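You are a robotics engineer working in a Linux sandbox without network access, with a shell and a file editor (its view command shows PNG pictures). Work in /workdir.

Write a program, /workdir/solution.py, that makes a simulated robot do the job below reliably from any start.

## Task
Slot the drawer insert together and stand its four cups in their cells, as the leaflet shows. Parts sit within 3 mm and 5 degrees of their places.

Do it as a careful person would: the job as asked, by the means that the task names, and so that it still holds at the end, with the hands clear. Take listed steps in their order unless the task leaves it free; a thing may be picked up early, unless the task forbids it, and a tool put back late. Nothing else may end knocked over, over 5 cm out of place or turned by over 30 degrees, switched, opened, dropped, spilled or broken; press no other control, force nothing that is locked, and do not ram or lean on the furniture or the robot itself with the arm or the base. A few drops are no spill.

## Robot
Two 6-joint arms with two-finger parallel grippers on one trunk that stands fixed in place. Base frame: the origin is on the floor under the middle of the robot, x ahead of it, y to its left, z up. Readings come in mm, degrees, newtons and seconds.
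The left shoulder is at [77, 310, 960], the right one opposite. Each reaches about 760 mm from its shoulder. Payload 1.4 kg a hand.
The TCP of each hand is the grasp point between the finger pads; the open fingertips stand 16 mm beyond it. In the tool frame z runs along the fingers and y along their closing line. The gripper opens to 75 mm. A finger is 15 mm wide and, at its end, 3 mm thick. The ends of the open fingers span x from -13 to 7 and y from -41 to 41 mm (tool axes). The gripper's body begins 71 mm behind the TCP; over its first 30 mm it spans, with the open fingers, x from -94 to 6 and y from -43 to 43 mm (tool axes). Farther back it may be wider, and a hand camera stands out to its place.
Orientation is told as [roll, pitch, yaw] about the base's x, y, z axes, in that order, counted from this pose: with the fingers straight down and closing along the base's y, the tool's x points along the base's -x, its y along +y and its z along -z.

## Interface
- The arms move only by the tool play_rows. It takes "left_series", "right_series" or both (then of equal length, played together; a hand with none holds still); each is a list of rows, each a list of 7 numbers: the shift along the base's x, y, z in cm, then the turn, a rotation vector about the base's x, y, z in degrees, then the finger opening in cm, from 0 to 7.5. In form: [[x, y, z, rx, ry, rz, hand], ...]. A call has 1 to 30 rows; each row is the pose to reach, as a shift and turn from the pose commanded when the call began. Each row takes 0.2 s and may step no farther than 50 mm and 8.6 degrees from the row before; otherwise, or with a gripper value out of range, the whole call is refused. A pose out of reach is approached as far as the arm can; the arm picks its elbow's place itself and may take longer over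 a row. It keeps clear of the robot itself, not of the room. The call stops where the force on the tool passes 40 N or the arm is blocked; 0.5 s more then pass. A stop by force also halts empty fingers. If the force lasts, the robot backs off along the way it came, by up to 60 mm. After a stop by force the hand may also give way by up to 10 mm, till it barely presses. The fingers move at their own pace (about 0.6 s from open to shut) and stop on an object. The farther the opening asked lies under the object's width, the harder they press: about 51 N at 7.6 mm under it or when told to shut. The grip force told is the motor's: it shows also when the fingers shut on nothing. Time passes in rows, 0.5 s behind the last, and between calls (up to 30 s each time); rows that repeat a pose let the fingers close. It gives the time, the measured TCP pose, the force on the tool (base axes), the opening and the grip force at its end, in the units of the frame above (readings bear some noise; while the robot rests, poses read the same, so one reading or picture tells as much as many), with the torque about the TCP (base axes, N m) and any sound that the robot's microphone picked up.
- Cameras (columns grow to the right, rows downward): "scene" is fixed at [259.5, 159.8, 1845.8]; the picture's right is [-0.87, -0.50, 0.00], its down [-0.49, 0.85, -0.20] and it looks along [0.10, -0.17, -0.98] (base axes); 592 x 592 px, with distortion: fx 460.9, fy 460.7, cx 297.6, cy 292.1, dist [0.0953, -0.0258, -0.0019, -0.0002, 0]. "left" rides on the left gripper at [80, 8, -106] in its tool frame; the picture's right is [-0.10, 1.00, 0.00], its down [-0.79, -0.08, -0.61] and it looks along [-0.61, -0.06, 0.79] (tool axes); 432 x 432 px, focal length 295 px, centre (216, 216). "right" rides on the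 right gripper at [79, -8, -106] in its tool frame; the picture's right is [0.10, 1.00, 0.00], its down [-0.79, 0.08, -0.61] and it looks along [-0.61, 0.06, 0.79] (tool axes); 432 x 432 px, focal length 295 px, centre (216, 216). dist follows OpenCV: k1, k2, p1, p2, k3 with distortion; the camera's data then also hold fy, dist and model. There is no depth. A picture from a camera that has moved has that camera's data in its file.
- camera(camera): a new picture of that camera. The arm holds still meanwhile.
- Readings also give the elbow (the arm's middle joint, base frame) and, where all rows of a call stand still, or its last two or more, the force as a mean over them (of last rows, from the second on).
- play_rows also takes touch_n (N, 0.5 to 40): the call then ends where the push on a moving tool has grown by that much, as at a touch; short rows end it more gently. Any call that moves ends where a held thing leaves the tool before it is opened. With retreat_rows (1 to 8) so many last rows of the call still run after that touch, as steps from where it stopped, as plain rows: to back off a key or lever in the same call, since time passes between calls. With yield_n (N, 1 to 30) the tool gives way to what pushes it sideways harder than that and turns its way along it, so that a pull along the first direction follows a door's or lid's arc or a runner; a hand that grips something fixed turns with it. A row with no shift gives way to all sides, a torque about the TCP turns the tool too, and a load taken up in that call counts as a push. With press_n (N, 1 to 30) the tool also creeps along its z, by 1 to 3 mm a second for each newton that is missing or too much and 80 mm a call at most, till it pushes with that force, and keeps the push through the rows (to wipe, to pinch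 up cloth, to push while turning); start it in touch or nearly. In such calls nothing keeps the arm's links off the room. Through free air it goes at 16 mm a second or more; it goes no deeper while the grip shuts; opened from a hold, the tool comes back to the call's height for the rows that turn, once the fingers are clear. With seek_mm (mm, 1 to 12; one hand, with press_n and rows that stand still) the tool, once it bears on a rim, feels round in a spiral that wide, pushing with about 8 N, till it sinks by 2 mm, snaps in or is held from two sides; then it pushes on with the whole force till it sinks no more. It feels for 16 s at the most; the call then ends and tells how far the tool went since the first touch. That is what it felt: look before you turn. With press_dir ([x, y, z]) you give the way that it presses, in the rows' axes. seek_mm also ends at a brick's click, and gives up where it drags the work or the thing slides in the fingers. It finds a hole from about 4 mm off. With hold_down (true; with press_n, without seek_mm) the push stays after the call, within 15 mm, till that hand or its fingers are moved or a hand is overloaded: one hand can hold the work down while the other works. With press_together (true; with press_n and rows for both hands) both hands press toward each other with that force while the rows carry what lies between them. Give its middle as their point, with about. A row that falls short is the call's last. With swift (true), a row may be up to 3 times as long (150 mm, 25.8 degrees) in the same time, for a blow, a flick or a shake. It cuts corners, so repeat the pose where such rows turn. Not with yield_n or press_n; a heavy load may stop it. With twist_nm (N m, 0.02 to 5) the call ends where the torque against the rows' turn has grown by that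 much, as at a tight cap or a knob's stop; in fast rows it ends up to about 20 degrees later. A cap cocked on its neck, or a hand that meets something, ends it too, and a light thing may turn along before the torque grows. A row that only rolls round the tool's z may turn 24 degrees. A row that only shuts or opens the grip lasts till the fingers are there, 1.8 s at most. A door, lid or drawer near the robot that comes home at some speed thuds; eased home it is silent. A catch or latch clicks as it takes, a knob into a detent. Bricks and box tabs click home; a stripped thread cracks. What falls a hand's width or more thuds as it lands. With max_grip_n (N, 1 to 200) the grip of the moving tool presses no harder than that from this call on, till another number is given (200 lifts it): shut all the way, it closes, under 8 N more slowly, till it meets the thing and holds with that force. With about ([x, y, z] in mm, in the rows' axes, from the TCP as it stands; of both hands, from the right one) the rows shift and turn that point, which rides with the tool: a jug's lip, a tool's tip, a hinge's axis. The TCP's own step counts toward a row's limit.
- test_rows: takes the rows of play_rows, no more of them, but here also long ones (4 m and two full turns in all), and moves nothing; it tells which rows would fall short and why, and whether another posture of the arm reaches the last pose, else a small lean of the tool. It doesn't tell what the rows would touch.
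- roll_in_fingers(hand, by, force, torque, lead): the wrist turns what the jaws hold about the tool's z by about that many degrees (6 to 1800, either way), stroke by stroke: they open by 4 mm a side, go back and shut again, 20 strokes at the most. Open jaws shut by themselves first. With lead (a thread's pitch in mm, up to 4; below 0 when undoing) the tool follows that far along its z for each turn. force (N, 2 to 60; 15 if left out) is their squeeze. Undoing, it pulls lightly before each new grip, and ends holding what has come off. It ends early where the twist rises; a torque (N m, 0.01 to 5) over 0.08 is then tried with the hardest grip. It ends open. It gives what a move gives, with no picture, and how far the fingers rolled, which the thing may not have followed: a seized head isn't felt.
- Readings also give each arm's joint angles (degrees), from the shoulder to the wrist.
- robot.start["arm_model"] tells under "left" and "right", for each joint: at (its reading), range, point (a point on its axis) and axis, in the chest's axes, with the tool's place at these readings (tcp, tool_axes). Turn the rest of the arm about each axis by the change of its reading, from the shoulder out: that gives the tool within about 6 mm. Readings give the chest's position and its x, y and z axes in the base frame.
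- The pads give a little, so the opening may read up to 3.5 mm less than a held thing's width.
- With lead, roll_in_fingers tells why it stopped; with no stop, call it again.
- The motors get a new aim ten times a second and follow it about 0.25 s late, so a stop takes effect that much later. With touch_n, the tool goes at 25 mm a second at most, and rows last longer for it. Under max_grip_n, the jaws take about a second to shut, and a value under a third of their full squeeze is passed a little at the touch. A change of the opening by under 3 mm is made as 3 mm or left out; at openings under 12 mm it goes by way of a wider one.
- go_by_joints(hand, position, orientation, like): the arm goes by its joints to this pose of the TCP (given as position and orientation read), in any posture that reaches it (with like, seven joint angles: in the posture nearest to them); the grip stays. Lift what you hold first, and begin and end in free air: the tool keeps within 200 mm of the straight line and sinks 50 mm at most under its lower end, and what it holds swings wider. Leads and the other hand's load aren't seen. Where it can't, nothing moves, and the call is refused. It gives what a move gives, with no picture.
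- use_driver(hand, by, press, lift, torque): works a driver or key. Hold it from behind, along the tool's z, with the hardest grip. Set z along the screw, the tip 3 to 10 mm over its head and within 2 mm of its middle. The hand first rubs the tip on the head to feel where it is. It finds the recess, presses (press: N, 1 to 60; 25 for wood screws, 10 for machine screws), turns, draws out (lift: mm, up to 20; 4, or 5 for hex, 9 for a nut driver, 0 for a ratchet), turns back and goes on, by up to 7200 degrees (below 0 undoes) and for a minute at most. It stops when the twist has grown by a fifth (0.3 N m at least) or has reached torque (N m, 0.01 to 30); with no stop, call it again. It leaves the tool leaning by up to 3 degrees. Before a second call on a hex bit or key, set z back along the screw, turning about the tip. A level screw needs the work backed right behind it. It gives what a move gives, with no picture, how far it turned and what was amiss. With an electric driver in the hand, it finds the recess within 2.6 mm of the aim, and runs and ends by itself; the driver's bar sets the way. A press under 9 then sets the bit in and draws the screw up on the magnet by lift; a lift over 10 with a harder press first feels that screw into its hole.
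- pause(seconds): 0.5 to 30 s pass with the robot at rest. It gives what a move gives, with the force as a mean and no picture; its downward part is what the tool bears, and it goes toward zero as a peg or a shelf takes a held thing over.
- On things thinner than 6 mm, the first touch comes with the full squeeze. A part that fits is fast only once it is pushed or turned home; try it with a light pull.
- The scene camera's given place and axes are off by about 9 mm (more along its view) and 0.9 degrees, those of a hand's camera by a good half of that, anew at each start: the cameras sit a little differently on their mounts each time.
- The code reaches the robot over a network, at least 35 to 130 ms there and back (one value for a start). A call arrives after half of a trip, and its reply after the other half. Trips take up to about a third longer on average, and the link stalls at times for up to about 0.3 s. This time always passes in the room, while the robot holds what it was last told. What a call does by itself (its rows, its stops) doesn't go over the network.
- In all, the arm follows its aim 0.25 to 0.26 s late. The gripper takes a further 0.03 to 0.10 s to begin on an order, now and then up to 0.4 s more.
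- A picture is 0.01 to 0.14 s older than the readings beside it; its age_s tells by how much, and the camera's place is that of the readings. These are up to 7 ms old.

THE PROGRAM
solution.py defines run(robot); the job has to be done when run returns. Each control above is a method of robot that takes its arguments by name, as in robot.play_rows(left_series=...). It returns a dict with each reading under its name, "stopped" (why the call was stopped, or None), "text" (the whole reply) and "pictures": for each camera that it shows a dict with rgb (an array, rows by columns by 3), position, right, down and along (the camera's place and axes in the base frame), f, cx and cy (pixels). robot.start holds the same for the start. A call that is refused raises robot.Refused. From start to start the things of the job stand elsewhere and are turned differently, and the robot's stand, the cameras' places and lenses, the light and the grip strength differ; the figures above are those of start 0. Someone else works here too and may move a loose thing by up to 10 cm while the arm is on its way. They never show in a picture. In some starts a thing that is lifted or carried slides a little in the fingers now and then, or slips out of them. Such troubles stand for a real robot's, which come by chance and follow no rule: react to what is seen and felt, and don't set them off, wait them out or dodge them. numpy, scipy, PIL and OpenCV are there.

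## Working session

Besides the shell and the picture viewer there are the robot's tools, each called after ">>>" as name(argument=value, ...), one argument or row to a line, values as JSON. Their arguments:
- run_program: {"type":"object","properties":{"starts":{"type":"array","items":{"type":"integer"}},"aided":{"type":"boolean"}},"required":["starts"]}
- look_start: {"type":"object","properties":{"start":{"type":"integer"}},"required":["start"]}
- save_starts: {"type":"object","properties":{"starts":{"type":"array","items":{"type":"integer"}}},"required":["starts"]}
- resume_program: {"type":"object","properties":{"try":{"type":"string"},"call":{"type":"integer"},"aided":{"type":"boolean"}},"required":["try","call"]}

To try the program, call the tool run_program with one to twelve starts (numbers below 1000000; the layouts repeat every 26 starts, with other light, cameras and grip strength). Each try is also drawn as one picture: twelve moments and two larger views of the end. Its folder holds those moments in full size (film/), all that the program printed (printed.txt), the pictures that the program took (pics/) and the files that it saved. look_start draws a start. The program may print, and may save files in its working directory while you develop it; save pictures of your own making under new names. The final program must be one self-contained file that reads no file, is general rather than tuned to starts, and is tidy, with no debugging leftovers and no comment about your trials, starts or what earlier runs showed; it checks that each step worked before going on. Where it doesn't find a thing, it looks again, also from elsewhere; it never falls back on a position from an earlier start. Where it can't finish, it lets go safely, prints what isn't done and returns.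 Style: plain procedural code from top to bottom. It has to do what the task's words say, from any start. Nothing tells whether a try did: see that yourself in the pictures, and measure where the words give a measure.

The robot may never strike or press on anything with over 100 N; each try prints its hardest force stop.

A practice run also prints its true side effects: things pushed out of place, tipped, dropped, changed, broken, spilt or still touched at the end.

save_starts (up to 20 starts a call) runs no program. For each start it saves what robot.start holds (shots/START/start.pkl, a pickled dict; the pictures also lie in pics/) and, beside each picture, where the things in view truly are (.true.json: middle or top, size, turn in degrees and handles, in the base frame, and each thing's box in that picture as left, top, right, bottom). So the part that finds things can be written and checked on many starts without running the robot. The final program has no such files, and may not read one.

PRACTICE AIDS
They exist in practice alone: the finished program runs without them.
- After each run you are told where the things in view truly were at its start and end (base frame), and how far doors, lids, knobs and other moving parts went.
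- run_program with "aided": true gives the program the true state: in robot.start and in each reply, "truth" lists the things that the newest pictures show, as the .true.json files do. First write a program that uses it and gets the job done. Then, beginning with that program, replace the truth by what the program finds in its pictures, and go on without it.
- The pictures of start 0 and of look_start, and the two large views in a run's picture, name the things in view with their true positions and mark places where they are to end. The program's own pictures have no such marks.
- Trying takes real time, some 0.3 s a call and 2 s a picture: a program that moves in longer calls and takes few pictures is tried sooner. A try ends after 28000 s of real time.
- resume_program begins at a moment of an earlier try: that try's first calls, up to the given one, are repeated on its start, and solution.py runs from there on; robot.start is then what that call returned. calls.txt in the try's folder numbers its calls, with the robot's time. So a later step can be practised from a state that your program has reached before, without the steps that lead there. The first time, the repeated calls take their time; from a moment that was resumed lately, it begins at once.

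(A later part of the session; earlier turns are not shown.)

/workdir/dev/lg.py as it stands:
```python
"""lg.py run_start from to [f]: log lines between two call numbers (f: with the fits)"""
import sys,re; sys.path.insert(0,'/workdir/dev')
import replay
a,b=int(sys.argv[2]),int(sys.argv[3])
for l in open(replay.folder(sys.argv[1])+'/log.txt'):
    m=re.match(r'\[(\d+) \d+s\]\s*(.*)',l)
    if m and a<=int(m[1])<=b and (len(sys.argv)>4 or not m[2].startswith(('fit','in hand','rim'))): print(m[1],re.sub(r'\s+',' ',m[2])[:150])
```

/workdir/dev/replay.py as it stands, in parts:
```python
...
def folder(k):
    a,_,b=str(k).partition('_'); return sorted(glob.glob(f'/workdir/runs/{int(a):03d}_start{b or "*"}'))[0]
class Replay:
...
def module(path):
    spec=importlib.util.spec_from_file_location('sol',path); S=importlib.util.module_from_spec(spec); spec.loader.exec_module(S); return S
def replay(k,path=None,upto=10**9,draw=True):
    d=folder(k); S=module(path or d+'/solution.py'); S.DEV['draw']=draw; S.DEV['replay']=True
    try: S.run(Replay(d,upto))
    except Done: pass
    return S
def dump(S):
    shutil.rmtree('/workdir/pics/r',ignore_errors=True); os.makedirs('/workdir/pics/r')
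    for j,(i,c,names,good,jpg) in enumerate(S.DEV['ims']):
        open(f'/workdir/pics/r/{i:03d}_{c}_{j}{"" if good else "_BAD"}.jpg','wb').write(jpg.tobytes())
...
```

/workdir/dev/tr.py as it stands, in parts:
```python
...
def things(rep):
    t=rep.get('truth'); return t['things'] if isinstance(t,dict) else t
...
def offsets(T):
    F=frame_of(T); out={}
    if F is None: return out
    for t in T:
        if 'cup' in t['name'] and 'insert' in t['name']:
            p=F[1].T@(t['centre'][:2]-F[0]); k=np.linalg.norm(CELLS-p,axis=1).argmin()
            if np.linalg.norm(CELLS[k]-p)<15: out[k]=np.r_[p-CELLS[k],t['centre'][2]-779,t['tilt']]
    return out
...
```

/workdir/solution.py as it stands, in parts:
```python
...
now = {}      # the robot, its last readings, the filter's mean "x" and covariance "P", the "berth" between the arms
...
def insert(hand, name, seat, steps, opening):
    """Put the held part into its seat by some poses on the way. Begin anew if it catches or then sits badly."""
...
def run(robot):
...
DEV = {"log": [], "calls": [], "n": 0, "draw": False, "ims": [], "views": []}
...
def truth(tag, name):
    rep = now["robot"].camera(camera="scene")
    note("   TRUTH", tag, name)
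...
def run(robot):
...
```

```bash
cd /workdir; cat dev/ops.py; echo ------; cat dev/ev.py; echo -----; cat dev/ev2.py; echo ----; cat dev/replay.py; echo ----; cat src/z_dev.py; ls /tmp/*.pkl 2>/dev/null; du -sh runs
```

```text
"""ops.py run_start...: record, for each cup, the filter's state at the grip and the vision steps up to the seat check"""
import sys,copy,pickle; sys.path.insert(0,'/workdir/dev')
import replay,tr,numpy as np
def record(k):
    d=replay.folder(k); S=replay.module(d+'/solution.py'); S.DEV['replay']=True; R=replay.Replay(d); eps=[]; st={'depth':0,'cur':None}
    def wrapf(name):
        f=getattr(S,name)
        def g(*a,**kw):
            if st['depth']==0 and st['cur'] is not None: st['cur']['ops'].append((name,R.i,() if name=='take_readings' else copy.deepcopy(a)))
            st['depth']+=1
            try: return f(*a,**kw)
            finally: st['depth']-=1
        setattr(S,name,g)
    for n in ('watch','look','allow_slide','put','take_readings','loosen'): wrapf(n)
    take=S.take
    def take2(hand,name,*a):
        st['cur']=None; take(hand,name,*a)
        if name in S.CUPS:
            st['cur']={'run':k,'name':name,'hand':hand,'ops':[],'facing':S.now['facing'],'state':copy.deepcopy(({q:v for q,v in S.now.items() if q not in('robot',)},{n:{q:v for q,v in t.items() if q!='shape'} for n,t in S.things.items()},S.arms))}
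            st['cur']['state'][0]['reply'].pop('pictures',None)
    S.take=take2; truth=S.truth
    def truth2(tag,name):
        truth(tag,name)
        if st['cur'] and tag in('held','risen'):
            seat=S.things[name]['places'][1][1]; o=tr.offsets(tr.things(R.calls[R.i-1][2])); j=np.linalg.norm(tr.CELLS-seat[:2,3],axis=1).argmin()
            st['cur']['ops'].append(('truth',R.i,(tag,seat,o.get(j))))
            if tag=='risen': eps.append(st['cur']); st['cur']=None
    S.truth=truth2
    try: S.run(R)
    except replay.Done: pass
    pickle.dump(eps,open(f'/tmp/ops_{k}.pkl','wb')); print(k,len(eps),flush=True)
for k in sys.argv[1:]: record(k)
------
"""ev.py [solution]: rerun the recorded cup vision steps with other code; errors against the truth"""
import os; os.environ['OMP_NUM_THREADS']=os.environ['OPENBLAS_NUM_THREADS']='1'
import sys,glob,copy,pickle; sys.path.insert(0,'/workdir/dev')
import replay,numpy as np,cv2
from multiprocessing import Pool
cv2.setNumThreads(1)
PATH=sys.argv[1] if len(sys.argv)>1 and __name__=='__main__' else '/workdir/solution.py'
def setup(S,ep,R):
    S.begin(R); n,t,a=copy.deepcopy(ep['state']); S.now.update(n); S.arms.update(a)
    for k,v in t.items(): S.things[k].update(v)
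    S.things['frame']['shape']=S.frame_shape(ep['facing'])
def episode(S,ep,R):
    setup(S,ep,R); out={}
    for op,i,a in ep['ops']:
        R.i=i
        if op=='take_readings': S.take_readings(R.calls[i-1][2])
        elif op=='truth':
            tag,seat,o=a; m=S.off_seat(ep['name'],seat)
            if o is not None: out[tag]=np.r_[seat[:3,:3]@m[:3]+(seat[:3,:3]@np.cross(np.radians(m[3:]),[0,0,33]))-o[:3],np.hypot(*m[3:5]),o[3]]
        else: getattr(S,op)(*a)
    return out
def one(f):
    S=replay.module(PATH); S.DEV['replay']=True; eps=pickle.load(open(f,'rb')); R=replay.Replay(replay.folder(eps[0]['run']))
    return [(ep['run'],ep['name'],ep['hand'],episode(S,ep,R)) for ep in eps if len(sys.argv)<3 or sys.argv[2] in ep['name']]
if __name__=='__main__':
    np.set_printoptions(precision=2,suppress=True,linewidth=200)
    res=sum(Pool(2).map(one,sorted(glob.glob('/tmp/'+os.environ.get('SET','ops')+'_*.pkl')),1),[]); pickle.dump(res,open('/tmp/ev.pkl','wb'))
    for col in('teal','white'):
        for tag in('held','risen'):
            E=np.array([r[3][tag]*[1,1 if r[2]=='right' else -1,1,1,1] for r in res if col in r[1] and tag in r[3]])
            if len(E): print(col,tag,len(E),'mean',E.mean(0),'sd',E[:,:3].std(0),'max',np.abs(E[:,:2]).max(0))
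-----
"""cache the state before the last look of each episode (needs the old solution)"""
import os; os.environ['OMP_NUM_THREADS']=os.environ['OPENBLAS_NUM_THREADS']='1'
import sys,glob,copy,pickle; sys.path.insert(0,'/workdir/dev')
import replay,ev,numpy as np
from multiprocessing import Pool
def one(f):
    S=replay.module('/tmp/sA.py'); S.DEV['replay']=True; eps=pickle.load(open(f,'rb')); R=replay.Replay(replay.folder(eps[0]['run'])); out=[]
    for ep in eps:
        k=max(j for j,o in enumerate(ep['ops']) if o[0]=='look')
        ev.episode(S,{**ep,'ops':ep['ops'][:k]},R)
        st=copy.deepcopy(({q:v for q,v in S.now.items() if q not in('robot','reply')},{n:{q:v for q,v in t.items() if q!='shape'} for n,t in S.things.items()},S.arms))
        st[0]['reply']={q:v for q,v in S.now['reply'].items() if q!='pictures'}
        out.append({**ep,'state':st,'ops':ep['ops'][k:]})
    pickle.dump(out,open(f.replace('ops_','last_'),'wb'))
Pool(2).map(one,sorted(glob.glob('/tmp/ops_*.pkl')),1)
----
"""replay.py run [solution]: rerun a try offline on its recorded replies, drawing the fits to /workdir/pics/r/"""
import sys,glob,pickle,cv2,os,shutil,importlib.util,numpy as np
class Done(BaseException): pass
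def folder(k):
    a,_,b=str(k).partition('_'); return sorted(glob.glob(f'/workdir/runs/{int(a):03d}_start{b or "*"}'))[0]
class Replay:
    Refused=RuntimeError
    def __init__(s,d,upto=10**9):
        s.d=d; start,s.calls=pickle.load(open(d+'/calls.pkl','rb')); s.i=0; s.upto=upto; s.files=dict(zip([i for i,c in enumerate(s.calls,1) if c[2]['pictures']],[f for f in sorted(glob.glob(d+'/pics/*.png'),key=lambda f:int(os.path.basename(f).split('_')[0])) if '/000_' not in f])); s.start=s.fill(start,0)
    def fill(s,rep,i):
        rep=dict(rep); rep['pictures']={c:{**p,'rgb':cv2.imread(s.files[i] if i else f'{s.d}/pics/000_{c}.png')[...,::-1].copy()} for c,p in rep['pictures'].items()}; return rep
    def __getattr__(s,name):
        def call(**kw):
            if s.i>=min(len(s.calls),s.upto): raise Done()
            n,k,rep=s.calls[s.i]; s.i+=1
            if n!=name or k.get('camera')!=kw.get('camera'): print('diverged at',s.i,n,name); raise Done()
            return s.fill(rep,s.i)
        return call
def module(path):
    spec=importlib.util.spec_from_file_location('sol',path); S=importlib.util.module_from_spec(spec); spec.loader.exec_module(S); return S
def replay(k,path=None,upto=10**9,draw=True):
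    d=folder(k); S=module(path or d+'/solution.py'); S.DEV['draw']=draw; S.DEV['replay']=True
    try: S.run(Replay(d,upto))
    except Done: pass
    return S
def dump(S):
    shutil.rmtree('/workdir/pics/r',ignore_errors=True); os.makedirs('/workdir/pics/r')
    for j,(i,c,names,good,jpg) in enumerate(S.DEV['ims']):
        open(f'/workdir/pics/r/{i:03d}_{c}_{j}{"" if good else "_BAD"}.jpg','wb').write(jpg.tobytes())
if __name__=='__main__':
    S=replay(sys.argv[1],sys.argv[2] if len(sys.argv)>2 and sys.argv[2]!='-' else None,int(sys.argv[3]) if len(sys.argv)>3 else 10**9); dump(S)
    open('/workdir/pics/r/log.txt','w').write('\n'.join(S.DEV['log'])+'\n'); print(len(S.DEV['ims']),'fits')
----
import pickle, time, os, traceback
np.set_printoptions(precision=2, suppress=True, linewidth=200)
DEV = {"log": [], "calls": [], "n": 0, "draw": False, "ims": [], "views": []}
def note(*a):
    DEV["log"].append("[%d %.0fs] " % (len(DEV["calls"]), now["reply"]["time_s"]) + " ".join(("%.2f" % x) if isinstance(x, float) else str(x) for x in a))
def truth(tag, name):
    rep = now["robot"].camera(camera="scene")
    note("   TRUTH", tag, name)
def overlay(view, fit, k=2):
    im = cv2.resize(view["picture"]["rgb"], None, fx=k, fy=k, interpolation=cv2.INTER_CUBIC)[..., ::-1].copy()
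    m = cv2.resize(view["mask"].astype(np.uint8), None, fx=k, fy=k, interpolation=0)
    cv2.drawContours(im, cv2.findContours(m, cv2.RETR_LIST, cv2.CHAIN_APPROX_SIMPLE)[0], -1, (255, 80, 0), 1)
    if fit:
        f = lambda q: tuple(np.rint(((q + .5) * k - .5) * 16).astype(int).tolist())
        for p, t, s in zip(fit["edges"]["pixels"], fit["edges"]["tangent"], fit["support"]):
            cv2.line(im, f(p - t * .7), f(p + t * .7), (0, 255, 0) if s > .4 else (255, 0, 255), 1, cv2.LINE_AA, 4)
    return im
def trace_fit(view, found, fit):
    note("  fit", view["camera"][:-7], "u%.1f" % norm(fit["u"]), " ".join("%s:%.0f/%d" % (n.replace(" ", ""), s.sum(), len(s)) for n, s in found.items()))
    if DEV["draw"]:
        DEV["ims"].append((len(DEV["calls"]), view["camera"][:-7], list(found), all(len(s) < 10 or s.mean() > .47 for s in found.values()), cv2.imencode(".jpg", overlay(view, fit))[1]))
class Recorder:
    def __init__(s, robot):
        s.r = robot; s.start = robot.start; s.Refused = robot.Refused; DEV["start"] = s.slim(robot.start)
    def slim(s, rep):
        return {**{k: v for k, v in rep.items() if k != "pictures"}, "pictures": {c: {k: v for k, v in p.items() if k != "rgb"} for c, p in rep.get("pictures", {}).items()}}
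    def __getattr__(s, name):
        def call(**kw):
            rep = getattr(s.r, name)(**kw); DEV["calls"].append((name, kw, s.slim(rep))); return rep
        return call
_run = run
def run(robot):
    t = time.process_time()
    try: _run(Recorder(robot))
    except Exception: DEV["log"].append(traceback.format_exc()); print(traceback.format_exc()[-600:])
    DEV["log"].append("cpu %.0f" % (time.process_time() - t))
    if not DEV.get("replay"):
        open("log.txt", "w").write("\n".join(DEV["log"]) + "\n")
        pickle.dump((DEV["start"], DEV["calls"]), open("calls.pkl", "wb"))
/tmp/V_13_45.pkl
/tmp/V_13_63.pkl
/tmp/all.pkl
/tmp/cupviews.pkl
/tmp/ev.pkl
/tmp/ev_D.pkl
/tmp/ev_old.pkl
/tmp/fr.pkl
/tmp/last_15_107.pkl
/tmp/last_15_108.pkl
/tmp/last_15_109.pkl
/tmp/last_15_110.pkl
/tmp/last_15_117.pkl
/tmp/last_15_119.pkl
/tmp/last_15_120.pkl
/tmp/last_15_122.pkl
/tmp/last_15_125.pkl
/tmp/last_15_127.pkl
/tmp/meet.pkl
/tmp/ops_15_107.pkl
/tmp/ops_15_108.pkl
/tmp/ops_15_109.pkl
/tmp/ops_15_110.pkl
/tmp/ops_15_117.pkl
/tmp/ops_15_119.pkl
/tmp/ops_15_120.pkl
/tmp/ops_15_122.pkl
/tmp/ops_15_125.pkl
/tmp/ops_15_127.pkl
/tmp/rel.pkl
/tmp/seqs.pkl
/tmp/shadow.pkl
/tmp/st46.pkl
4.3G	runs
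```

```bash
cd /workdir; cat dev/tr.py; cat > dev/post.py <<'E'
"""post.py run_start...: record the state before each look at a cup that stands in the frame"""
import os; os.environ['OMP_NUM_THREADS']=os.environ['OPENBLAS_NUM_THREADS']='1'
import sys,copy,pickle; sys.path.insert(0,'/workdir/dev')
import replay,tr,numpy as np,cv2
from multiprocessing import Pool
cv2.setNumThreads(1)
def record(k):
    d=replay.folder(k); S=replay.module(d+'/solution.py'); S.DEV['replay']=True; R=replay.Replay(d); eps=[]; st={}
    look=S.look
    def look2(hand,*names):
        cups=[n for n in names if n in S.CUPS and S.things[n]['parent']=='frame']
        if cups:
            s=copy.deepcopy(({q:v for q,v in S.now.items() if q not in('robot','reply')},{n:{q:v for q,v in t.items() if q!='shape'} for n,t in S.things.items()},S.arms))
            s[0]['reply']={q:v for q,v in S.now['reply'].items() if q!='pictures'}
            eps.append({'run':k,'i':R.i,'hand':hand,'names':names,'state':s,'facing':S.now['facing'],'truth':st.get('o'),'tag':st.get('tag'),'seats':{n:S.things[n]['places'][1][1] for n in cups}})
        return look(hand,*names)
    S.look=look2; truth=S.truth
    def truth2(tag,name):
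        truth(tag,name); st['o']=tr.offsets(tr.things(R.calls[R.i-1][2])); st['tag']=tag
    S.truth=truth2
    try: S.run(R)
    except replay.Done: pass
    pickle.dump(eps,open(f'/tmp/post_{k}.pkl','wb')); print(k,len(eps),flush=True)
if __name__=='__main__': Pool(2).map(record,sys.argv[1:],1)
E
ls runs | grep -E '^01[67]' | tr '\n' ' '; (python3 dev/post.py $(ls runs | grep -E '^01[67]_start[0-9]+$' | sed 's/^0//; s/start//') > /tmp/post.log 2>&1 &)
```

```text
"""tr.py run: true cup offsets (aided runs) at the TRUTH moments"""
import sys,glob,re,pickle,numpy as np
np.set_printoptions(precision=1,suppress=True,linewidth=200)
CELLS=np.array([(109.5,90.75),(109.5,-30.25),(46.5,30.25),(46.5,-90.75)])
def things(rep):
    t=rep.get('truth'); return t['things'] if isinstance(t,dict) else t
def frame_of(T):
    """frame pose from the frame and the boards"""
    f=[t for t in T if t['name']=='insert frame']
    if not f: return None
    f=f[0]; c=np.array(f['centre'][:2]); a=np.radians(f['yaw']+90)
    A=[[1/.29,0,0],[0,1/.29,0],[0,0,1/np.radians(.29)]]; b=[0,0,0]
    R=np.array([[np.cos(a),-np.sin(a)],[np.sin(a),np.cos(a)]])
    for t in T:
        if t['name'] in('short divider','long divider') and abs(t['centre'][2]-771)<2:
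            p=R.T@(t['centre'][:2]-c); dy=(t['yaw']-f['yaw']+45)%90-45
            A.append([0,0,1/np.radians(.35)]); b.append(np.radians(dy)/np.radians(.35))
            if t['name'][0]=='s':
                n=min((78,15),key=lambda v:abs(v-p[0])); A+= [[1/.4,0,0],[0,1/.6,n/.6]]; b+=[(p[0]-n)/.4,p[1]/.6]
            else:
                n=min((-60.5,0,60.5),key=lambda v:abs(v-p[1])); A+=[[1/.6,0,-n/.6],[0,1/.4,0]]; b+=[p[0]/.6,(p[1]-n)/.4]
    d=np.linalg.lstsq(np.array(A),np.array(b),rcond=None)[0]; c=c+R@d[:2]; a+=d[2]
    return c,np.array([[np.cos(a),-np.sin(a)],[np.sin(a),np.cos(a)]])
def offsets(T):
    F=frame_of(T); out={}
    if F is None: return out
    for t in T:
        if 'cup' in t['name'] and 'insert' in t['name']:
            p=F[1].T@(t['centre'][:2]-F[0]); k=np.linalg.norm(CELLS-p,axis=1).argmin()
            if np.linalg.norm(CELLS[k]-p)<15: out[k]=np.r_[p-CELLS[k],t['centre'][2]-779,t['tilt']]
    return out
if __name__=='__main__':
  for d in sorted(glob.glob(f'/workdir/runs/{int(sys.argv[1]):03d}_start*')):
    s,calls=pickle.load(open(d+'/calls.pkl','rb')); L=open(d+'/log.txt').read().split('\n')
    rows={}; have=set(); cur=None; last=''
    for l in L:
        if 'centre' in l: last=re.sub(r'\s+',' ',l.split('centre')[1])
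        if ' tilt ' in l: tl=re.sub(r'\s+',' ',l.split('tilt')[1])
        if 'SEAT' in l and 'cup' in l and cur is not None: rows[cur]['seat']=np.array([float(v) for v in re.search(r'cup \d \[(.*?)\]',l)[1].split()])[:2]
        m=re.match(r'\[(\d+) .*TRUTH (held|open|risen|before push|end)',l)
        if m:
            o=offsets(things(calls[int(m[1])-1][2]))
            if m[2]=='held': cur=None; c0=last
            if m[2] in('held','open','risen'):
                new=[k for k in o if k not in have]
                if new: cur=new[0]; rows.setdefault(cur,{})[m[2]]=o[cur]; rows[cur]['vis']=c0; rows[cur]['tl']=tl
                if m[2]=='risen': have|=set(o)
            else:
                for k in o: rows.setdefault(k,{})[m[2]]=o[k]
    print('##',d.split('_')[-1])
    for k,r in sorted(rows.items()):
        print(k,'vis',r.get('vis'),'held',r.get('held'),'open',r.get('open',np.zeros(0))[:2],'risen',r.get('risen',np.zeros(0))[:2],'seat',r.get('seat'),'pre',r.get('before push',np.zeros(0))[:2],'end',r.get('end',np.zeros(0))[:2])
016_start130 016_start131 016_start132 016_start133 016_start137 016_start138 016_start139 016_start140 016_start141 016_start147 016_start151 016_start155 017_start158 017_start159 017_start167 017_start168 017_start170 017_start173 017_start174 017_start175 017_start176 017_start177 017_start178 017_start181 
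```

```bash
cd /workdir; cat src/e_motion.py; python3 dev/lg.py 17_159 185 262 | cut -c1-170
```

```text
# ---------------------------------------------------------------- moving

# How far each joint's command has to lead before the joint follows, going up and going down.
FRICTION = np.array([[0.4, 1.15, 0.75, 0.65, 0.65, 0.7], [0.4, 1.65, 0.9, 0.75, 0.7, 0.65]])


def play(commands, **options):
    """Play lists of commanded poses, one list a hand. False if the robot stopped short."""
    length = max(len(poses) for poses in commands.values())
    tracks = {hand: [arms[hand]["command"]] for hand in commands}
    for k in range(length):
        steps = {hand: (tracks[hand][-1], poses[min(k, len(poses) - 1)]) for hand, poses in commands.items()}
        n = int(max(max(norm(difference(*s)[:3]) / 48, norm(difference(*s)[3:]) / 8.3) for s in steps.values())) + 1
        for hand, (a, b) in steps.items():
            tracks[hand] += [between(a, b, (i + 1) / n) for i in range(n)]
    for first in range(1, len(next(iter(tracks.values()))), 30):
        series = {}
        for hand, track in tracks.items():
            origin = arms[hand]["command"]
            series[hand + "_series"] = [[*map(float, (T[:3, 3] - origin[:3, 3]) / 10),
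                                         *map(float, turn_vector(T[:3, :3] @ origin[:3, :3].T)),
                                         float(arms[hand]["opening"]) / 10] for T in track[first:first + 30]]
            arms[hand]["command"] = track[first:first + 30][-1]
        reply = now["robot"].play_rows(**series, **options)
        take_readings(reply)
        if "left the tool" in (reply["stopped"] or ""):
            take_readings(now["robot"].pause(seconds=1.5))
        if "other arm" in reply["text"]:
            now["berth"] = min(now["berth"] + 8, 120)
        cut_short = reply["stopped"] or "out of reach" in reply["text"]
        if cut_short: note("STOPPED", reply["stopped"], [l for l in reply["text"].split("\n") if "reach" in l])  #DEV
        for hand in HANDS if reply["stopped"] else tracks if cut_short else ():
            arm = arms[hand]
            lead = np.clip(solve_joints(hand, arm["command"])[0] - arm["q"], -arm["band"][1], arm["band"][0])
            arm.update(command=chain(hand, arm["q"] + lead * (not reply["stopped"]))[2], adrift=True)
        check_holds()
        if cut_short:
            return False
    return True


def check_holds():
    for hand in HANDS:
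        name = arms[hand]["holds"]
        if name and arms[hand]["gap"] < size_of(name)[1]:
            arms[hand].update(holds=None, lost=name)
            put(name, None, where(name), np.zeros(6))
            things[name]["known"] = False
            raise Mishap(f"the {name} slipped out of the {hand} hand")


def follow(paths, free=True):
    """Move along lists of joint angles, leading each joint by its friction.

    In free air, what is left over at the end corrects the friction, or after a stop the command itself.
    """
    commands, ends = {}, {}
    for hand, path in paths.items():
        arm = arms[hand]
        up, down = arm["band"]
        lead = np.clip(solve_joints(hand, arm["command"])[0] - arm["q"], -down, up)
        path = np.vstack([path, path[-1], path[-1]])
        turning_point, direction, commands[hand] = arm["q"], np.zeros(6), []
        for k, q in enumerate(path):
            step = path[min(k + 1, len(path) - 1)] - turning_point
            moves = (step * direction > 0) | (np.abs(step) > 0.07)
            direction = np.where(moves, np.sign(step), direction)
            turning_point = turning_point + moves * step
            lead = np.where(direction > 0, up, np.where(direction < 0, -down, lead))
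            aim = np.where(direction != 0, q, arm["q"]) + lead
            commands[hand].append(chain(hand, aim)[2])
        ends[hand] = (arm["q"], aim, direction)
    done = play(commands)
    for hand, (before, aim, direction) in ends.items() if done and free else ():
        arm = arms[hand]
        if arm["adrift"]:
            lead = np.where(direction > 0, arm["band"][0], -arm["band"][1])
            arm.update(command=chain(hand, np.where(direction != 0, arm["q"] + lead, aim))[2], adrift=False)
            continue
        for j in np.flatnonzero(direction):
            band, way = arm["band"], int(direction[j] < 0)
            share = 0.3 if abs(arm["q"][j] - before[j]) > 10 else 0.6
            band[way, j] += share * (direction[j] * (aim[j] - arm["q"][j]) - band[way, j])
        arm["band"] = np.clip(arm["band"], 0.3 * FRICTION, 1.7 * FRICTION + 0.2)
    return done


def within_range(q):
    return np.clip(q, JOINT_LOW - [0, 0, 4, 1, 1, 2], JOINT_HIGH + 1)


def eased(n):
    return (1 - np.cos(np.pi * np.arange(1, n + 1) / n)) / 2


def slide(hand, *goals, pace=10, free=True):
    """Move the tool on straight lines through true poses, by about pace mm a row."""
    path, start = [], where(hand)
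    for goal in goals:
        d = difference(start, goal)
        sweep = np.abs(joints_for(hand, goal)[0] - joints_for(hand, start)[0]).max()
        n = int(max(norm(d[:3]) + 3 * norm(d[3:]), 5 * sweep) / pace) + 1
        path += [joints_for(hand, between(start, goal, share))[0] for share in eased(n)]
        start = goal
    return follow({hand: within_range(path)}, free)


def settle(hand, goal, within=1.2, tries=4):
    """Close the last millimetres to a true pose."""
    for _ in range(tries):
        d = difference(where(hand), goal)
        if norm(d[:3]) < within and norm(d[3:]) < 0.35 * within:
            break
        slide(hand, goal, pace=6)


def set_opening(hand, opening, force=None):
    if opening != arms[hand]["opening"]:
        arms[hand]["opening"] = opening
        play({hand: [arms[hand]["command"]] * (8 if force else 5)}, **({"max_grip_n": force} if force else {}))


# ---------------------------------------------------------------- keeping clear

TALLEST = 72   # nothing that the hands pass over stands higher
HAND_BALLS = np.array([[0, 0, 0, 25], [-12, 0, -38, 48], [-44, 0, -88, 66], [-44, 0, -160, 52], [30, 0, -112, 30], [80, 0, -106, 34]])


def reachable(hand, T, stretch=502):
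    q, reach = joints_for(hand, T)
    return reach < stretch and (q > JOINT_LOW).all() and (q < JOINT_HIGH).all()


def drawn_in(hand, T):
    """The pose, brought nearer to the shoulder if it is too far out."""
    inward = (shoulder_axis(hand) - T[:3, 3]) * [1, 1, 0]
    return pose(inward / norm(inward) * max(0, 1.1 * (joints_for(hand, T)[1] - 500))) @ T


def load_points(hand):
    """Points along the lower and upper side of what the hand holds, in the tool's axes."""
    name = arms[hand]["holds"]
    if not name:
        return np.zeros((0, 3))
    half, _, height = size_of(name)
    return carry(inv(where(hand)) @ where(name), [[x, 0, z] for x in np.linspace(-half, half, 7) for z in (0, height)])


def arm_balls(hand, T):
    """Balls that cover the arm and its load with the tool at T, each as middle and radius."""
    joints = chain(hand, solve_joints(hand, T)[0])[1]
    links = [[*(a + share * (b - a)), 48] for a, b in zip(joints[1:3], joints[2:4]) for share in (0.25, 0.5, 0.75, 1)]
    load = carry(T, load_points(hand))
    return np.vstack([np.c_[carry(T, HAND_BALLS[:, :3]), HAND_BALLS[:, 3]], links, np.c_[load, np.full(len(load), 25)]])


def fine_balls(hand, T, gap):
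    """Small balls along the fingers and the gripper's lower side, and one round the camera."""
    share = np.linspace(0, 1, 6)[:, None]
    finger = np.vstack([(1 - share) * [x, gap / 2 + 1, 15, 2] + share * [far, gap / 2 + 9, -62, 9] for x, far in ((4, 6), (-6, -52))])
    body = [[x, y, -80, 18] for x in (-88, -44, 0) for y in (-40, 0, 40)]
    balls = np.vstack([finger, finger * [1, -1, 1, 1], body, [86, 8 * SIDE[hand], -117, 20]])
    return np.c_[carry(T, balls[:, :3]), balls[:, 3]]


def clearance(balls, others):
    return (norm(balls[:, None, :3] - others[:, :3], axis=2) - balls[:, 3:] - others[:, 3]).min()


def room(balls, ignore):
    """The least distance between some balls and the known things."""
    gaps = []
    for name, T in solids(now["x"]).items():
        if name not in ignore:
            boxes, points = things[name]["shape"]["boxes"], carry(inv(T), balls[:, :3])
            outside = np.maximum(np.maximum(boxes[:, 0::2].min(0) - points, points - boxes[:, 1::2].max(0)), 0)
            gaps.append((norm(outside, axis=1) - balls[:, 3]).min())
    return min(gaps)


def rest_pose(hand):
    return tool_pose((280, 450 * SIDE[hand], TABLE_Z + 250), 0, 5)


def best_way(hand, start, T):
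    """A path of joint angles to a true pose, over the things and past the other arm, and its margin."""
    end, others, load = joints_for(hand, T)[0], arm_balls(OTHER[hand], where(OTHER[hand])), load_points(hand)
    rows = int(max(norm(chain(hand, start)[2][:3, 3] - T[:3, 3]) / 28, np.abs(end - start).max() / 5)) + 3
    other_holds = bool(arms[OTHER[hand]]["holds"])
    ways = []
    for up, back in ((0, 0), (40, 0), (100, 0), (40, 90), (150, 90)):
        path, margins = [], []
        for share in [0, *eased(rows + (up + back) // 15)]:
            arch = np.sin(np.pi * share) ** 0.6 if 0 < share < 1 else 0
            bent = pose([-back * arch, 0, up * arch]) @ chain(hand, start + share * (end - start))[2]
            path.append(within_range(solve_joints(hand, bent)[0]))
            tool = true_tool(hand, path[-1], now["x"])
            balls = fine_balls(hand, tool, arms[hand]["gap"])
            lowest = np.r_[balls[:, 2] - balls[:, 3], carry(tool, load)[:, 2]].min()
            apart = clearance(arm_balls(hand, tool), others) + 28 * other_holds
            margins.append([lowest - TABLE_Z - TALLEST - 15, apart - now["berth"]])
        excused = np.minimum(np.minimum(margins[0], np.multiply(margins[-1], [1, other_holds])) - 2, 0)
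        ways.append(((margins - excused).min(), path[1:]))
        if ways[-1][0] >= 0:
            break
    return max(ways, key=lambda way: way[0])


def travel(hand, T):
    """Go through free air to a true pose; if the other arm is in the way, go round or park it."""
    mover = hand if arms[OTHER[hand]]["holds"] else OTHER[hand]
    for stopped_before in (False, True):
        margin, path = best_way(hand, arms[hand]["q"], T)
        if margin < 0 or stopped_before:
            note("   parks", mover, margin)  #DEV
            follow({mover: best_way(mover, arms[mover]["q"], rest_pose(mover))[1]})
            margin, path = best_way(hand, arms[hand]["q"], T)
        if margin > -20 and follow({hand: path}):
            return
        if "other arm" in now["reply"]["text"]:
            play({hand: [pose([0, 40 * SIDE[hand], 15]) @ arms[hand]["command"]]})
    raise Mishap(f"the {hand} arm's way is blocked")


def view_pose(hand, target, yaw, slant, distance):
    """The tool's pose from which its camera sees the target, at that slant from the vertical, clear of the fingers."""
    sight = tool_pose((0, 0, 0), yaw, slant)[:3, 2]
    return tool_pose(target - distance * sight, yaw, slant - 24) @ pose([-80, -8 * SIDE[hand], 106])


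def go_to_view(hand, points, yaw, slant, distance, busy=()):
    """Go to the pose nearest to the wished view that sees the points past the other arm's busy poses."""
    points = np.atleast_2d(points)
    others = np.vstack([arm_balls(OTHER[hand], T) for T in busy or [rest_pose(OTHER[hand])]])
    changes = [(a, b, c) for a in range(-75, 76, 15) for b in range(-30, 31, 10) for c in range(0, 241, 40)]
    for a, b, c in sorted(changes, key=lambda v: norm(np.divide(v, [30, 15, 70]) - now["variation"])):
        T = view_pose(hand, points.mean(0), yaw + a, slant + b, distance + c)
        if not 20 < slant + b < 72 or T[2, 3] < TABLE_Z + 125 or T[0, 3] < 200:
            continue
        if not reachable(hand, T, 495) or solve_joints(hand, T)[1] < 235:
            continue
        lens = carry(T, [80, 0, -106])
        sights = np.array([[*(lens + share * (p - lens)), 0] for p in points for share in np.arange(0.2, 0.7, 0.1)])
        if clearance(arm_balls(hand, T), others) > now["berth"] and clearance(sights, others) > 0:
            note("   view", hand, yaw + a, slant + b, distance + c)  #DEV
            return travel(hand, T)
    raise Mishap("there is no place to look from")


189 hover [ 0.49 -0.01 -1.84 0.04 0.2 -0.12] True
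193 hover [-0.68 -1.47 0.37 -0.06 -0.11 -0.16] True
195 MISSED ['long 1'] -> ['long 1']
196 step [-0.98 -0.5 0.03 0.32 0.13 -0.27] high 0.4 F [-0.3 -0.7 2.1]
199 step [ 2.32 1.07 -0.22 0.05 0.14 0.04] high 0.1 F [ 4.8 -9.2 -1.4]
202 step [ 1.13 -0.22 5.33 0.26 -0.98 -0.14] high 7.8 F [-5.4 9.4 -0.7]
202 NOT IN
204 view right 90 60 351.00
211 hover [ 1.13 1.34 -1.22 0.36 0.05 0.21] True
215 hover [ 0.71 -0.41 0.99 -0.12 -0.19 0.12] True
218 step [-1.46 0.57 -1.24 0.2 0.35 -0.08] high -0.4 F [-0.3 0.9 2. ]
221 step [ 2.17 0.87 0.26 -0.04 -0.22 0.07] high 0.8 F [ 5.8 -8.4 -0.8]
224 step [ 1.15 -0.26 6.22 0.24 -1.18 -0.17] high 9.2 F [-3.6 9.4 -0.3]
224 NOT IN
226 view right 80 50 391.00
234 hover [-0.19 3.04 -4.53 0.46 0.27 0.1 ] True
238 MISSED ['long 1'] -> ['long 1']
239 hover [ 0.08 0.88 -0.65 0.11 -0.42 -0.21] True
242 step [-1.17 -0.6 -0.8 0.31 0.4 -0.3 ] high 0.2 F [0.3 0.9 1.8]
245 step [ 2.13 0.35 1.57 0.1 -0.15 -0.06] high 2.0 F [ 5.6 -9.9 -1.5]
248 step [ 1.22 -0.41 4.19 0.53 -0.81 -0.25] high 6.2 F [-4.3 5.6 1.5]
251 step [-0.64 0.1 -0.45 0.59 -0.13 -0.11] high -0.1 F [-0.6 0.5 2.1]
253 MISSED ['long 1'] -> ['long 1']
254 step [-0.06 0.41 -4.29 0.26 -0.01 -0.08] high -4.3 F [-0.5 -1. 2.1]
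257 step [ 0.1 0.29 4. 0.1 -0.47 -0.01] high 5.2 F [-1.1 0.1 4.3]
261 SEAT long 1 [0.23 0.28 0.63] [ 0.54 -0.15 0.09] True
261 ===== fit_board long 2
```

```bash
cd /workdir; python3 dev/lg.py 17_159 262 345 | cut -c1-170; grep -h "step \[" runs/01[567]_start*/log.txt | wc -l
```

```text
272 grip long 2 [-0.56 0.43 -0.65 0.03 -0.25 -0.02] gap 5.10 51.20
274 view right 75 60 391.00
282 hover [-0.84 0.64 -2.84 -0. 0.21 0.15] True
287 hover [ 1.21 -0.13 1.07 -0.01 -0.28 0.04] True
290 step [-0.31 0.12 -0.64 -0.34 -0.01 -0.03] high -0.6 F [-0.6 -0.2 2.5]
293 step [ 2.18 0.92 -1.93 -0.12 -0.22 0.26] high -1.4 F [-0.5 2.3 1. ]
296 step [ 1.12 0.01 -1.63 0.38 -0.93 0.14] high 0.7 F [-4.5 6.9 -1. ]
299 step [-0.83 0.31 -3.63 0.02 -0.52 -0.01] high -2.3 F [-2.6 2.5 2. ]
301 MISSED ['long 2'] -> ['long 2']
302 step [ 0.06 0.39 0.36 0.15 -0.3 -0.01] high 1.1 F [-5.5 6.8 1. ]
305 step [ 0.13 0.52 8.85 -0.13 0.26 -0.02] high 9.5 F [-0.9 0.9 5.7]
305 NOT IN
307 view right 80 60 391.00
309 MISSED ['frame'] -> ['frame']
310 MISSED ['frame'] -> ['frame']
311 view right 15 46 480
314 view right 40 50 480
317 view right 45 55 560
323 MISHAP cannot find the frame
323 ===== fit_board long 2
324 view right 15 46 480
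327 view right 40 50 480
330 view right 45 55 560
336 MISHAP cannot find the frame
336 ===== fit_board long 2
337 view right 15 46 480
340 view right 40 50 480
343 view right 45 55 560
1830
```

```bash
cd /workdir; cat src/c_state.py; cat src/f_find.py; cat /tmp/post.log
```

```text
# ---------------------------------------------------------------- the filter

now = {}      # the robot, its last readings, the filter's mean "x" and covariance "P", the "berth" between the arms
things = {}   # name -> parent, pose in the parent's frame, place in the filter, shape
arms = {}     # hand -> joint readings, commanded pose, opening, friction bands, place in the filter

PLAY = np.array([0.25, 0.1, 0.1, 0.15, 0.2, 0.2])   # slack between each motor and its link


def add_unknowns(mean, sigma):
    n, k = len(now["x"]), len(mean)
    now["x"] = np.r_[now["x"], mean]
    now["P"] = np.pad(now["P"], (0, k))
    now["P"][n:, n:] = np.diag(np.square(sigma))
    return np.arange(n, n + k)


def declare(name, shape=None):
    things[name] = {"slot": add_unknowns(np.zeros(6), np.zeros(6)), "shape": shape, "parent": None,
                    "pose": np.eye(4), "known": False}


def put(name, parent, T, sigma):
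    """Place a thing anew, at pose T in its parent's frame and with that uncertainty."""
    things[name].update(parent=parent, pose=T, known=True)
    slot = things[name]["slot"]
    now["x"][slot] = now["P"][slot] = now["P"][:, slot] = 0
    loosen(name, sigma)


def known(name):
    return name is None or things[name]["known"] and known(things[name]["parent"])


def with_load(name):
    """A thing, and the parts that stand in it."""
    return [name] + [part for part, thing in things.items() if thing["parent"] == name and thing["known"]]


def size_of(name):
    """Half length, half width and height."""
    return things[name]["shape"]["size"]


def loosen(name, sigma):
    slot = things[name]["slot"]
    now["P"][slot, slot] += np.square(sigma)


def allow_slide(name, shift, angle, guess=0):
    """A held part may have shifted between the pads and swung about them, by about the guessed angle."""
    thing = things[name]
    pads = (inv(where(name)) @ where(thing["parent"]))[:3, 3]
    swing = np.r_[np.radians(np.cross(pads, [0, 1, 0])), 0, 1, 0]
    now["x"][thing["slot"]] += guess * swing
    now["P"][np.ix_(thing["slot"], thing["slot"])] += np.outer(swing, swing) * angle ** 2
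    loosen(name, [shift, 0.05, shift, 0.1, 0, 0.1])


def true_joints(hand, q, x):
    offset, slack, give = x[arms[hand]["slot"]].reshape(3, 6)
    return q + offset + slack + give * wrist_load(hand, q)


def true_tool(hand, q, x):
    mount, tool = (x[things[name]["slot"]] for name in (hand + " mount", hand))
    centre = pose(shoulder_axis(hand))
    return (centre @ pose(mount[:3], mount[3:]) @ inv(centre) @ chain(hand, true_joints(hand, q, x))[2]
            @ pose(tool[:3], tool[3:]))


def where(name, x=None):
    """The true pose of a thing, as far as it is known."""
    x = now["x"] if x is None else x
    if name is None:
        return np.eye(4)
    if name in HANDS:
        return true_tool(name, arms[name]["q"], x)
    thing = things[name]
    d = x[thing["slot"]]
    return where(thing["parent"], x) @ thing["pose"] @ pose(d[:3], d[3:])


def unknowns_of(name):
    if name is None:
        return []
    if name in HANDS:
        return [*things[name]["slot"], *things[name + " mount"]["slot"], *arms[name]["slot"]]
    return [*things[name]["slot"], *unknowns_of(things[name]["parent"])]


def sensitivity(name, seen_from):
    """How a thing's pose, as seen from another one, changes with each unknown."""
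    x = now["x"]
    H = np.zeros((6, len(x)))
    back = inv(where(name)) @ where(seen_from)
    for i in set(unknowns_of(name)) ^ set(unknowns_of(seen_from)):
        y = x.copy()
        y[i] += 0.01
        D = back @ inv(where(seen_from, y)) @ where(name, y)
        H[:, i] = np.r_[D[:3, 3], np.degrees([D[2, 1], D[0, 2], D[1, 0]])] / 0.01
    return H


def joints_for(hand, T):
    """The joint readings at which the tool truly is at T, and the arm's stretch there."""
    aim = T
    for _ in range(4):
        q, stretch = solve_joints(hand, aim)
        aim = chain(hand, q)[2] @ inv(true_tool(hand, q, now["x"])) @ T
    return q, stretch


def read_pose(reply, hand):
    R = Rotation.from_euler("xyz", reply[hand + "_orientation"], degrees=True).as_matrix()
    return pose(reply[hand + "_position"], R @ np.diag([-1.0, 1, -1]))


def read_joints(reply, hand):
    """Joint angles, made finer with the help of the position reading."""
    told = np.delete(reply[hand + "_joint angles"], 2)
    s = SIDE[hand]
    q = told * [-s, 1, 1, 1, s, -s] - [0, 0, 0, 0, 90 * s, 0]
    J = point_jacobian(hand, q)[:3]
    miss = reply[hand + "_position"] - chain(hand, q)[2][:3, 3]
    return q + J.T @ np.linalg.solve(J @ J.T + 9 * np.eye(3), miss)


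def take_readings(reply):
    """Follow the arms; the more one has moved, the less sure its true pose is."""
    now["reply"] = {**now["reply"], **reply}
    for hand in HANDS:
        arm = arms[hand]
        q = read_joints(now["reply"], hand)
        step = q - arm["q"]
        arm.update(q=q, gap=now["reply"][hand + "_finger_gap"])
        slack = arm["slot"][6:12]
        kept = np.exp(-np.maximum(np.abs(step) - 0.04, 0) / (2 * PLAY))
        now["x"][slack] = kept * now["x"][slack] - (1 - kept) * np.sign(step) * PLAY * [0.8, 0, 0, 0, 0.5, 0.3]
        now["P"][slack] *= kept[:, None]
        now["P"][:, slack] *= kept
        now["P"][slack, slack] += (1 - kept ** 2) * (0.8 * PLAY) ** 2
        tool = things[hand]["slot"]
        kept = np.exp(-norm(step) / 60)
        now["x"][tool] *= kept
        now["P"][tool] *= kept
        now["P"][:, tool] *= kept
        loosen(hand, np.sqrt(1 - kept ** 2) * np.array([1.2, 1.2, 1.2, 0.35, 0.35, 0.35]))


def camera_pose(picture):
    u, _, v = np.linalg.svd(np.array([picture["right"], picture["down"], picture["along"]]).T)
    return pose(picture["position"], u @ v)


def begin(robot):
    start = robot.start
    things.clear()
    arms.clear()
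    now.update(robot=robot, reply=dict(start), x=np.zeros(0), P=np.zeros((0, 0)), random=np.random.default_rng(0),
               done={}, berth=80, variation=0)
    for hand in HANDS:
        slot = add_unknowns([0] * 12 + [0, 0, 0, 1, 1, 1], [1.2, 1.2, 1.5, 2.2, 1.8, 2.2, *PLAY, 0, 0, 0, 0.8, 1, 1.5])
        arms[hand] = {"slot": slot, "q": read_joints(start, hand), "command": read_pose(start, hand),
                      "gap": start[hand + "_finger_gap"], "opening": 75.0, "band": FRICTION.copy(), "holds": None,
                      "lost": None, "adrift": False}
        for name in (hand + " mount", hand, hand + " camera"):
            declare(name)
        declare(hand + " fingers", fingers_shape())
        put(hand + " mount", None, np.eye(4), [4, 4, 4, 0.5, 0.5, 0.5])
        put(hand, None, np.eye(4), [1.2, 1.2, 1.2, 0.35, 0.35, 0.35])
        put(hand + " camera", hand, inv(read_pose(start, hand)) @ camera_pose(start["pictures"][hand]),
            [3.5, 3.5, 7, 0.45, 0.5, 0.45])
        put(hand + " fingers", hand, np.eye(4), np.zeros(6))
    declare("scene camera")
    put("scene camera", None, camera_pose(start["pictures"]["scene"]), [6, 6, 13, 0.7, 0.7, 0.7])
    declare("table", make_shape([TABLE_EDGE, 1100, -1500, 700, -30, 0], TABLE_TOP))
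    put("table", None, pose([0, 0, TABLE_Z]), np.zeros(6))
    declare("frame", frame_shape(1))
    declare("rack", rack_shape())
    declare("holder", holder_shape())
    for name in (*RACK, "bar", *CUPS):
        declare(name, part_shape(name))
    for name, y in RACK.items():
        put(name, "rack", pose([0, y, 0]), [2, 0.5, 0.1, 1, 0.05, 0.2])
    put("bar", "holder", np.eye(4), [2, 0.5, 0.1, 1, 0.05, 0.2])


# ---------------------------------------------------------------- spotting things in a picture

BRIGHTNESS, REDNESS, TEALNESS = (0.3, 0.5, 0.2), (1, -0.6, -0.2), (-1, 0.5, 0.5)


def tones_at(view, points):
    """Logarithms of the picture's colours at a grid of points; hidden ones get the usual tone."""
    points = carry(inv(where(view["camera"])), points)
    pixels = project(view["picture"], points).astype(np.float32)
    hidden = cv2.remap(view["mask"].astype(np.uint8), pixels, None, cv2.INTER_NEAREST, borderValue=1) > 0
    tones = np.log(cv2.remap(view["rgb"], pixels, None, cv2.INTER_LINEAR) + 15)
    hidden |= points[..., 2] < 20
    if not hidden.all():
        tones[hidden] = np.median(tones[~hidden], 0)
    return tones


def stencil(inner, outer, yaw, radius, cell):
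    """A filter that takes the mean over some rectangles, less the mean over the rest of some larger ones."""
    grid = np.arange(-radius, radius + 0.01, cell / 2)
    points = np.stack(np.meshgrid(grid, grid, [0.0], indexing="ij"), -1).reshape(-1, 3) @ turn([0, 0, yaw])
    core, rest = (inside(np.array([[*r, -1, 1] for r in group], float), points) for group in (inner, outer))
    rest &= ~core
    weights = (core / core.sum() - rest / rest.sum()).reshape(len(grid), -1)
    return 4 * cv2.GaussianBlur(weights, (3, 3), 0)[::2, ::2].astype(np.float32)


def scan(view, heights, region, channel, patterns, yaws, number, apart):
    """The best places for patterns that all show at these heights over the table: score, x, y and yaw."""
    reach = max(np.hypot(max(map(abs, r[:2])), max(map(abs, r[2:]))) for _, outer in patterns for r in outer)
    cell = 1 if reach < 100 else 2
    radius = int(reach / cell + 1) * cell
    xs, ys = (np.arange(low - radius, high + radius, cell) for low, high in (region[:2], region[2:]))
    planes = [np.stack(np.meshgrid(xs, ys, [TABLE_Z + z], indexing="ij"), -1)[:, :, 0] for z in heights]
    plan = np.mean([tones_at(view, plane) @ channel for plane in planes], 0).astype(np.float32)
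    scores = np.array([np.min([cv2.matchTemplate(plan, stencil(*pattern, yaw, radius, cell), cv2.TM_CCORR)
                               for pattern in patterns], 0) for yaw in yaws])
    best, found = scores.max(0), []
    for _ in range(number):
        i, j = np.unravel_index(best.argmax(), best.shape)
        found.append((best[i, j], region[0] + cell * i, region[2] + cell * j, yaws[scores[:, i, j].argmax()]))
        cv2.circle(best, (int(j), int(i)), int(apart / cell), -9, -1)
    return found


def square(x, y):
    return [(-x, x, -y, y)]


def set_on_table(name, x, y, yaw, spread, turn_spread):
    put(name, None, pose([x, y, TABLE_Z], [0, 0, yaw]), [spread, spread, 0.1, 0.03, 0.03, turn_spread])


def try_places(view, name, places, spread, turn_spread, count):
    """Fit a thing at each of some places. Keep the best fit, or else count the thing as lost."""
    best = None
    for place in places:
        set_on_table(name, *place[-3:], spread, turn_spread)
        fit = match(view, [name])
        if fit and fit["count"] >= count and fit["share"] >= 0.55 and (best is None or fit["score"] > best[1]["score"]):
            best = place, fit
    if best:
        set_on_table(name, *best[0][-3:], spread, turn_spread)
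        accept(best[1])
    things[name]["known"] = best is not None


def spot_frame(view):
    pattern = square(FRAME_X, FRAME_Y), square(FRAME_X + 16, FRAME_Y + 16)
    found = scan(view, (0, FRAME_H), (340, 680, -280, 280), REDNESS, [pattern], np.arange(-30, 31, 3), 2, 30)
    try_places(view, "frame", found, 15, 3.5, 50)


def spot_rack(view):
    y = where("frame")[1, 3]
    tops = [(-size_of(name)[0], size_of(name)[0], RACK[name] - 3, RACK[name] + 3) for name in with_load("rack")[1:]]
    found = scan(view, [50], (400, 660, y + 140, y + 400), BRIGHTNESS, [(tops, square(150, 85))], np.arange(-10, 11, 2), 3, 22)
    try_places(view, "rack", found, 9, 3, 35)


def spot_holder(view):
    y = where("frame")[1, 3]
    blocks = [(x - 12, x + 12, -14, 14) for x in (-90, 90)], [(x - 22, x + 22, -20, 20) for x in (-90, 90)]
    found = scan(view, [12], (400, 660, y - 300, y - 100), BRIGHTNESS, [blocks], np.arange(-12, 13, 3), 3, 15)
    try_places(view, "holder", found, 8, 3, 25)


def spot_cups(view):
    """Look for the cups whose places are not known, by the four bright sides of their rims."""
    y = where("frame")[1, 3]
    bands = [((22.8, 26.4), (17, 29)), ((-26.4, -22.8), (-29, -17))]
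    sides = [([(*rim, -18, 18)], [(*band, -18, 18)]) for rim, band in bands]
    sides += [([(-18, 18, *rim)], [(-18, 18, *band)]) for rim, band in bands]
    for score, u, v, yaw in scan(view, [CUP_H], (330, 860, y - 520, y + 60), BRIGHTNESS, sides, np.arange(0, 90, 6), 8, 45):
        mouth = carry(pose([u, v, TABLE_Z], [0, 0, yaw]), corners([-12, 12, -12, 12, CUP_H - 8, CUP_H]))
        colour = "teal" if np.median(tones_at(view, mouth[None]) @ TEALNESS) > 0.2 else "white"
        missing = [name for name in CUPS if name.startswith(colour) and not known(name)]
        taken = [name for name in CUPS if known(name) and norm(where(name)[:2, 3] - [u, v]) < 45]
        if score > 0.11 and missing and not taken:
            note("   rim", colour, "%.2f %.0f %.0f" % (score, u, v))  #DEV
            try_places(view, missing[0], [(u, v, yaw)], 6, 5, 14)


def search(names, spot, hand, sights):
    """Look from one place after the other, at last with the scene camera, till the things are known.

    A sight is x, y, yaw, slant and distance.
    """
    for sight in [*sights, None]:
        if all(known(name) for name in names):
            return
        if arms[OTHER[hand]]["holds"]:
            travel(OTHER[hand], rest_pose(OTHER[hand]))
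        if sight:
            go_to_view(hand, [*sight[:2], TABLE_Z + 45], *sight[2:])
        else:
            park()
        view = snap(hand if sight else "scene")
        observe(view, ["frame"])
        spot(view)
    if not all(known(name) for name in names):
        raise Mishap("cannot find the " + " and the ".join(name for name in names if not known(name)))


def park():
    for hand in sorted(HANDS, key=lambda hand: where(hand)[0, 3]):
        travel(hand, rest_pose(hand))


def find_frame(hand):
    s = SIDE[hand]
    search(["frame"], spot_frame, hand, [(490, 110 * s, -15 * s, 36, 480), (490, 0, -40 * s, 40, 480), (490, -60 * s, -30 * s, 45, 560)])


def find_rack():
    y = where("frame")[1, 3] + 240
    search(["rack"], spot_rack, "left", [(510, y, -10, 35, 340), (510, y, -30, 30, 460), (510, y + 50, 15, 35, 460)])


def find_holder():
    y = where("frame")[1, 3] - 165
    search(["holder"], spot_holder, "right", [(510, y, 5, 35, 340), (510, y, 40, 35, 300), (510, y - 30, 0, 30, 460)])


def find_cups():
    y = where("frame")[1, 3] - 280
    search(CUPS, spot_cups, "right", [(450, y, 0, 24, 420), (670, y, 0, 40, 400), (690, y + 90, 25, 35, 330), (690, y - 90, -10, 35, 330),
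                                      (430, y + 100, 25, 25, 330), (430, y - 100, -15, 25, 330), (560, y, 45, 35, 360)])


def find_front():
    """Tell by the grooves for the short dividers whether the frame's FRONT is the near or the far side."""
    votes = 0
    for hand, yaw in (("left", -40), ("right", 40), ("left", -70), ("right", 70)):
        go_to_view(hand, carry(where("frame"), [-20, 0, 40]), yaw, 42, 380)
        view = snap(hand)
        if observe(view, ["frame"]):
            for facing in (1, -1):
                things["frame"]["shape"] = frame_shape(facing)
                fit = match(view, ["frame"])
                votes += facing * fit["score"] if fit else 0
        note("   votes", votes)  #DEV
        now["facing"] = 1 if votes >= 0 else -1
        things["frame"]["shape"] = frame_shape(now["facing"])
        if abs(votes) > 8:
            return
    things["frame"]["known"] = False
    raise Mishap("cannot tell the frame's front")
```

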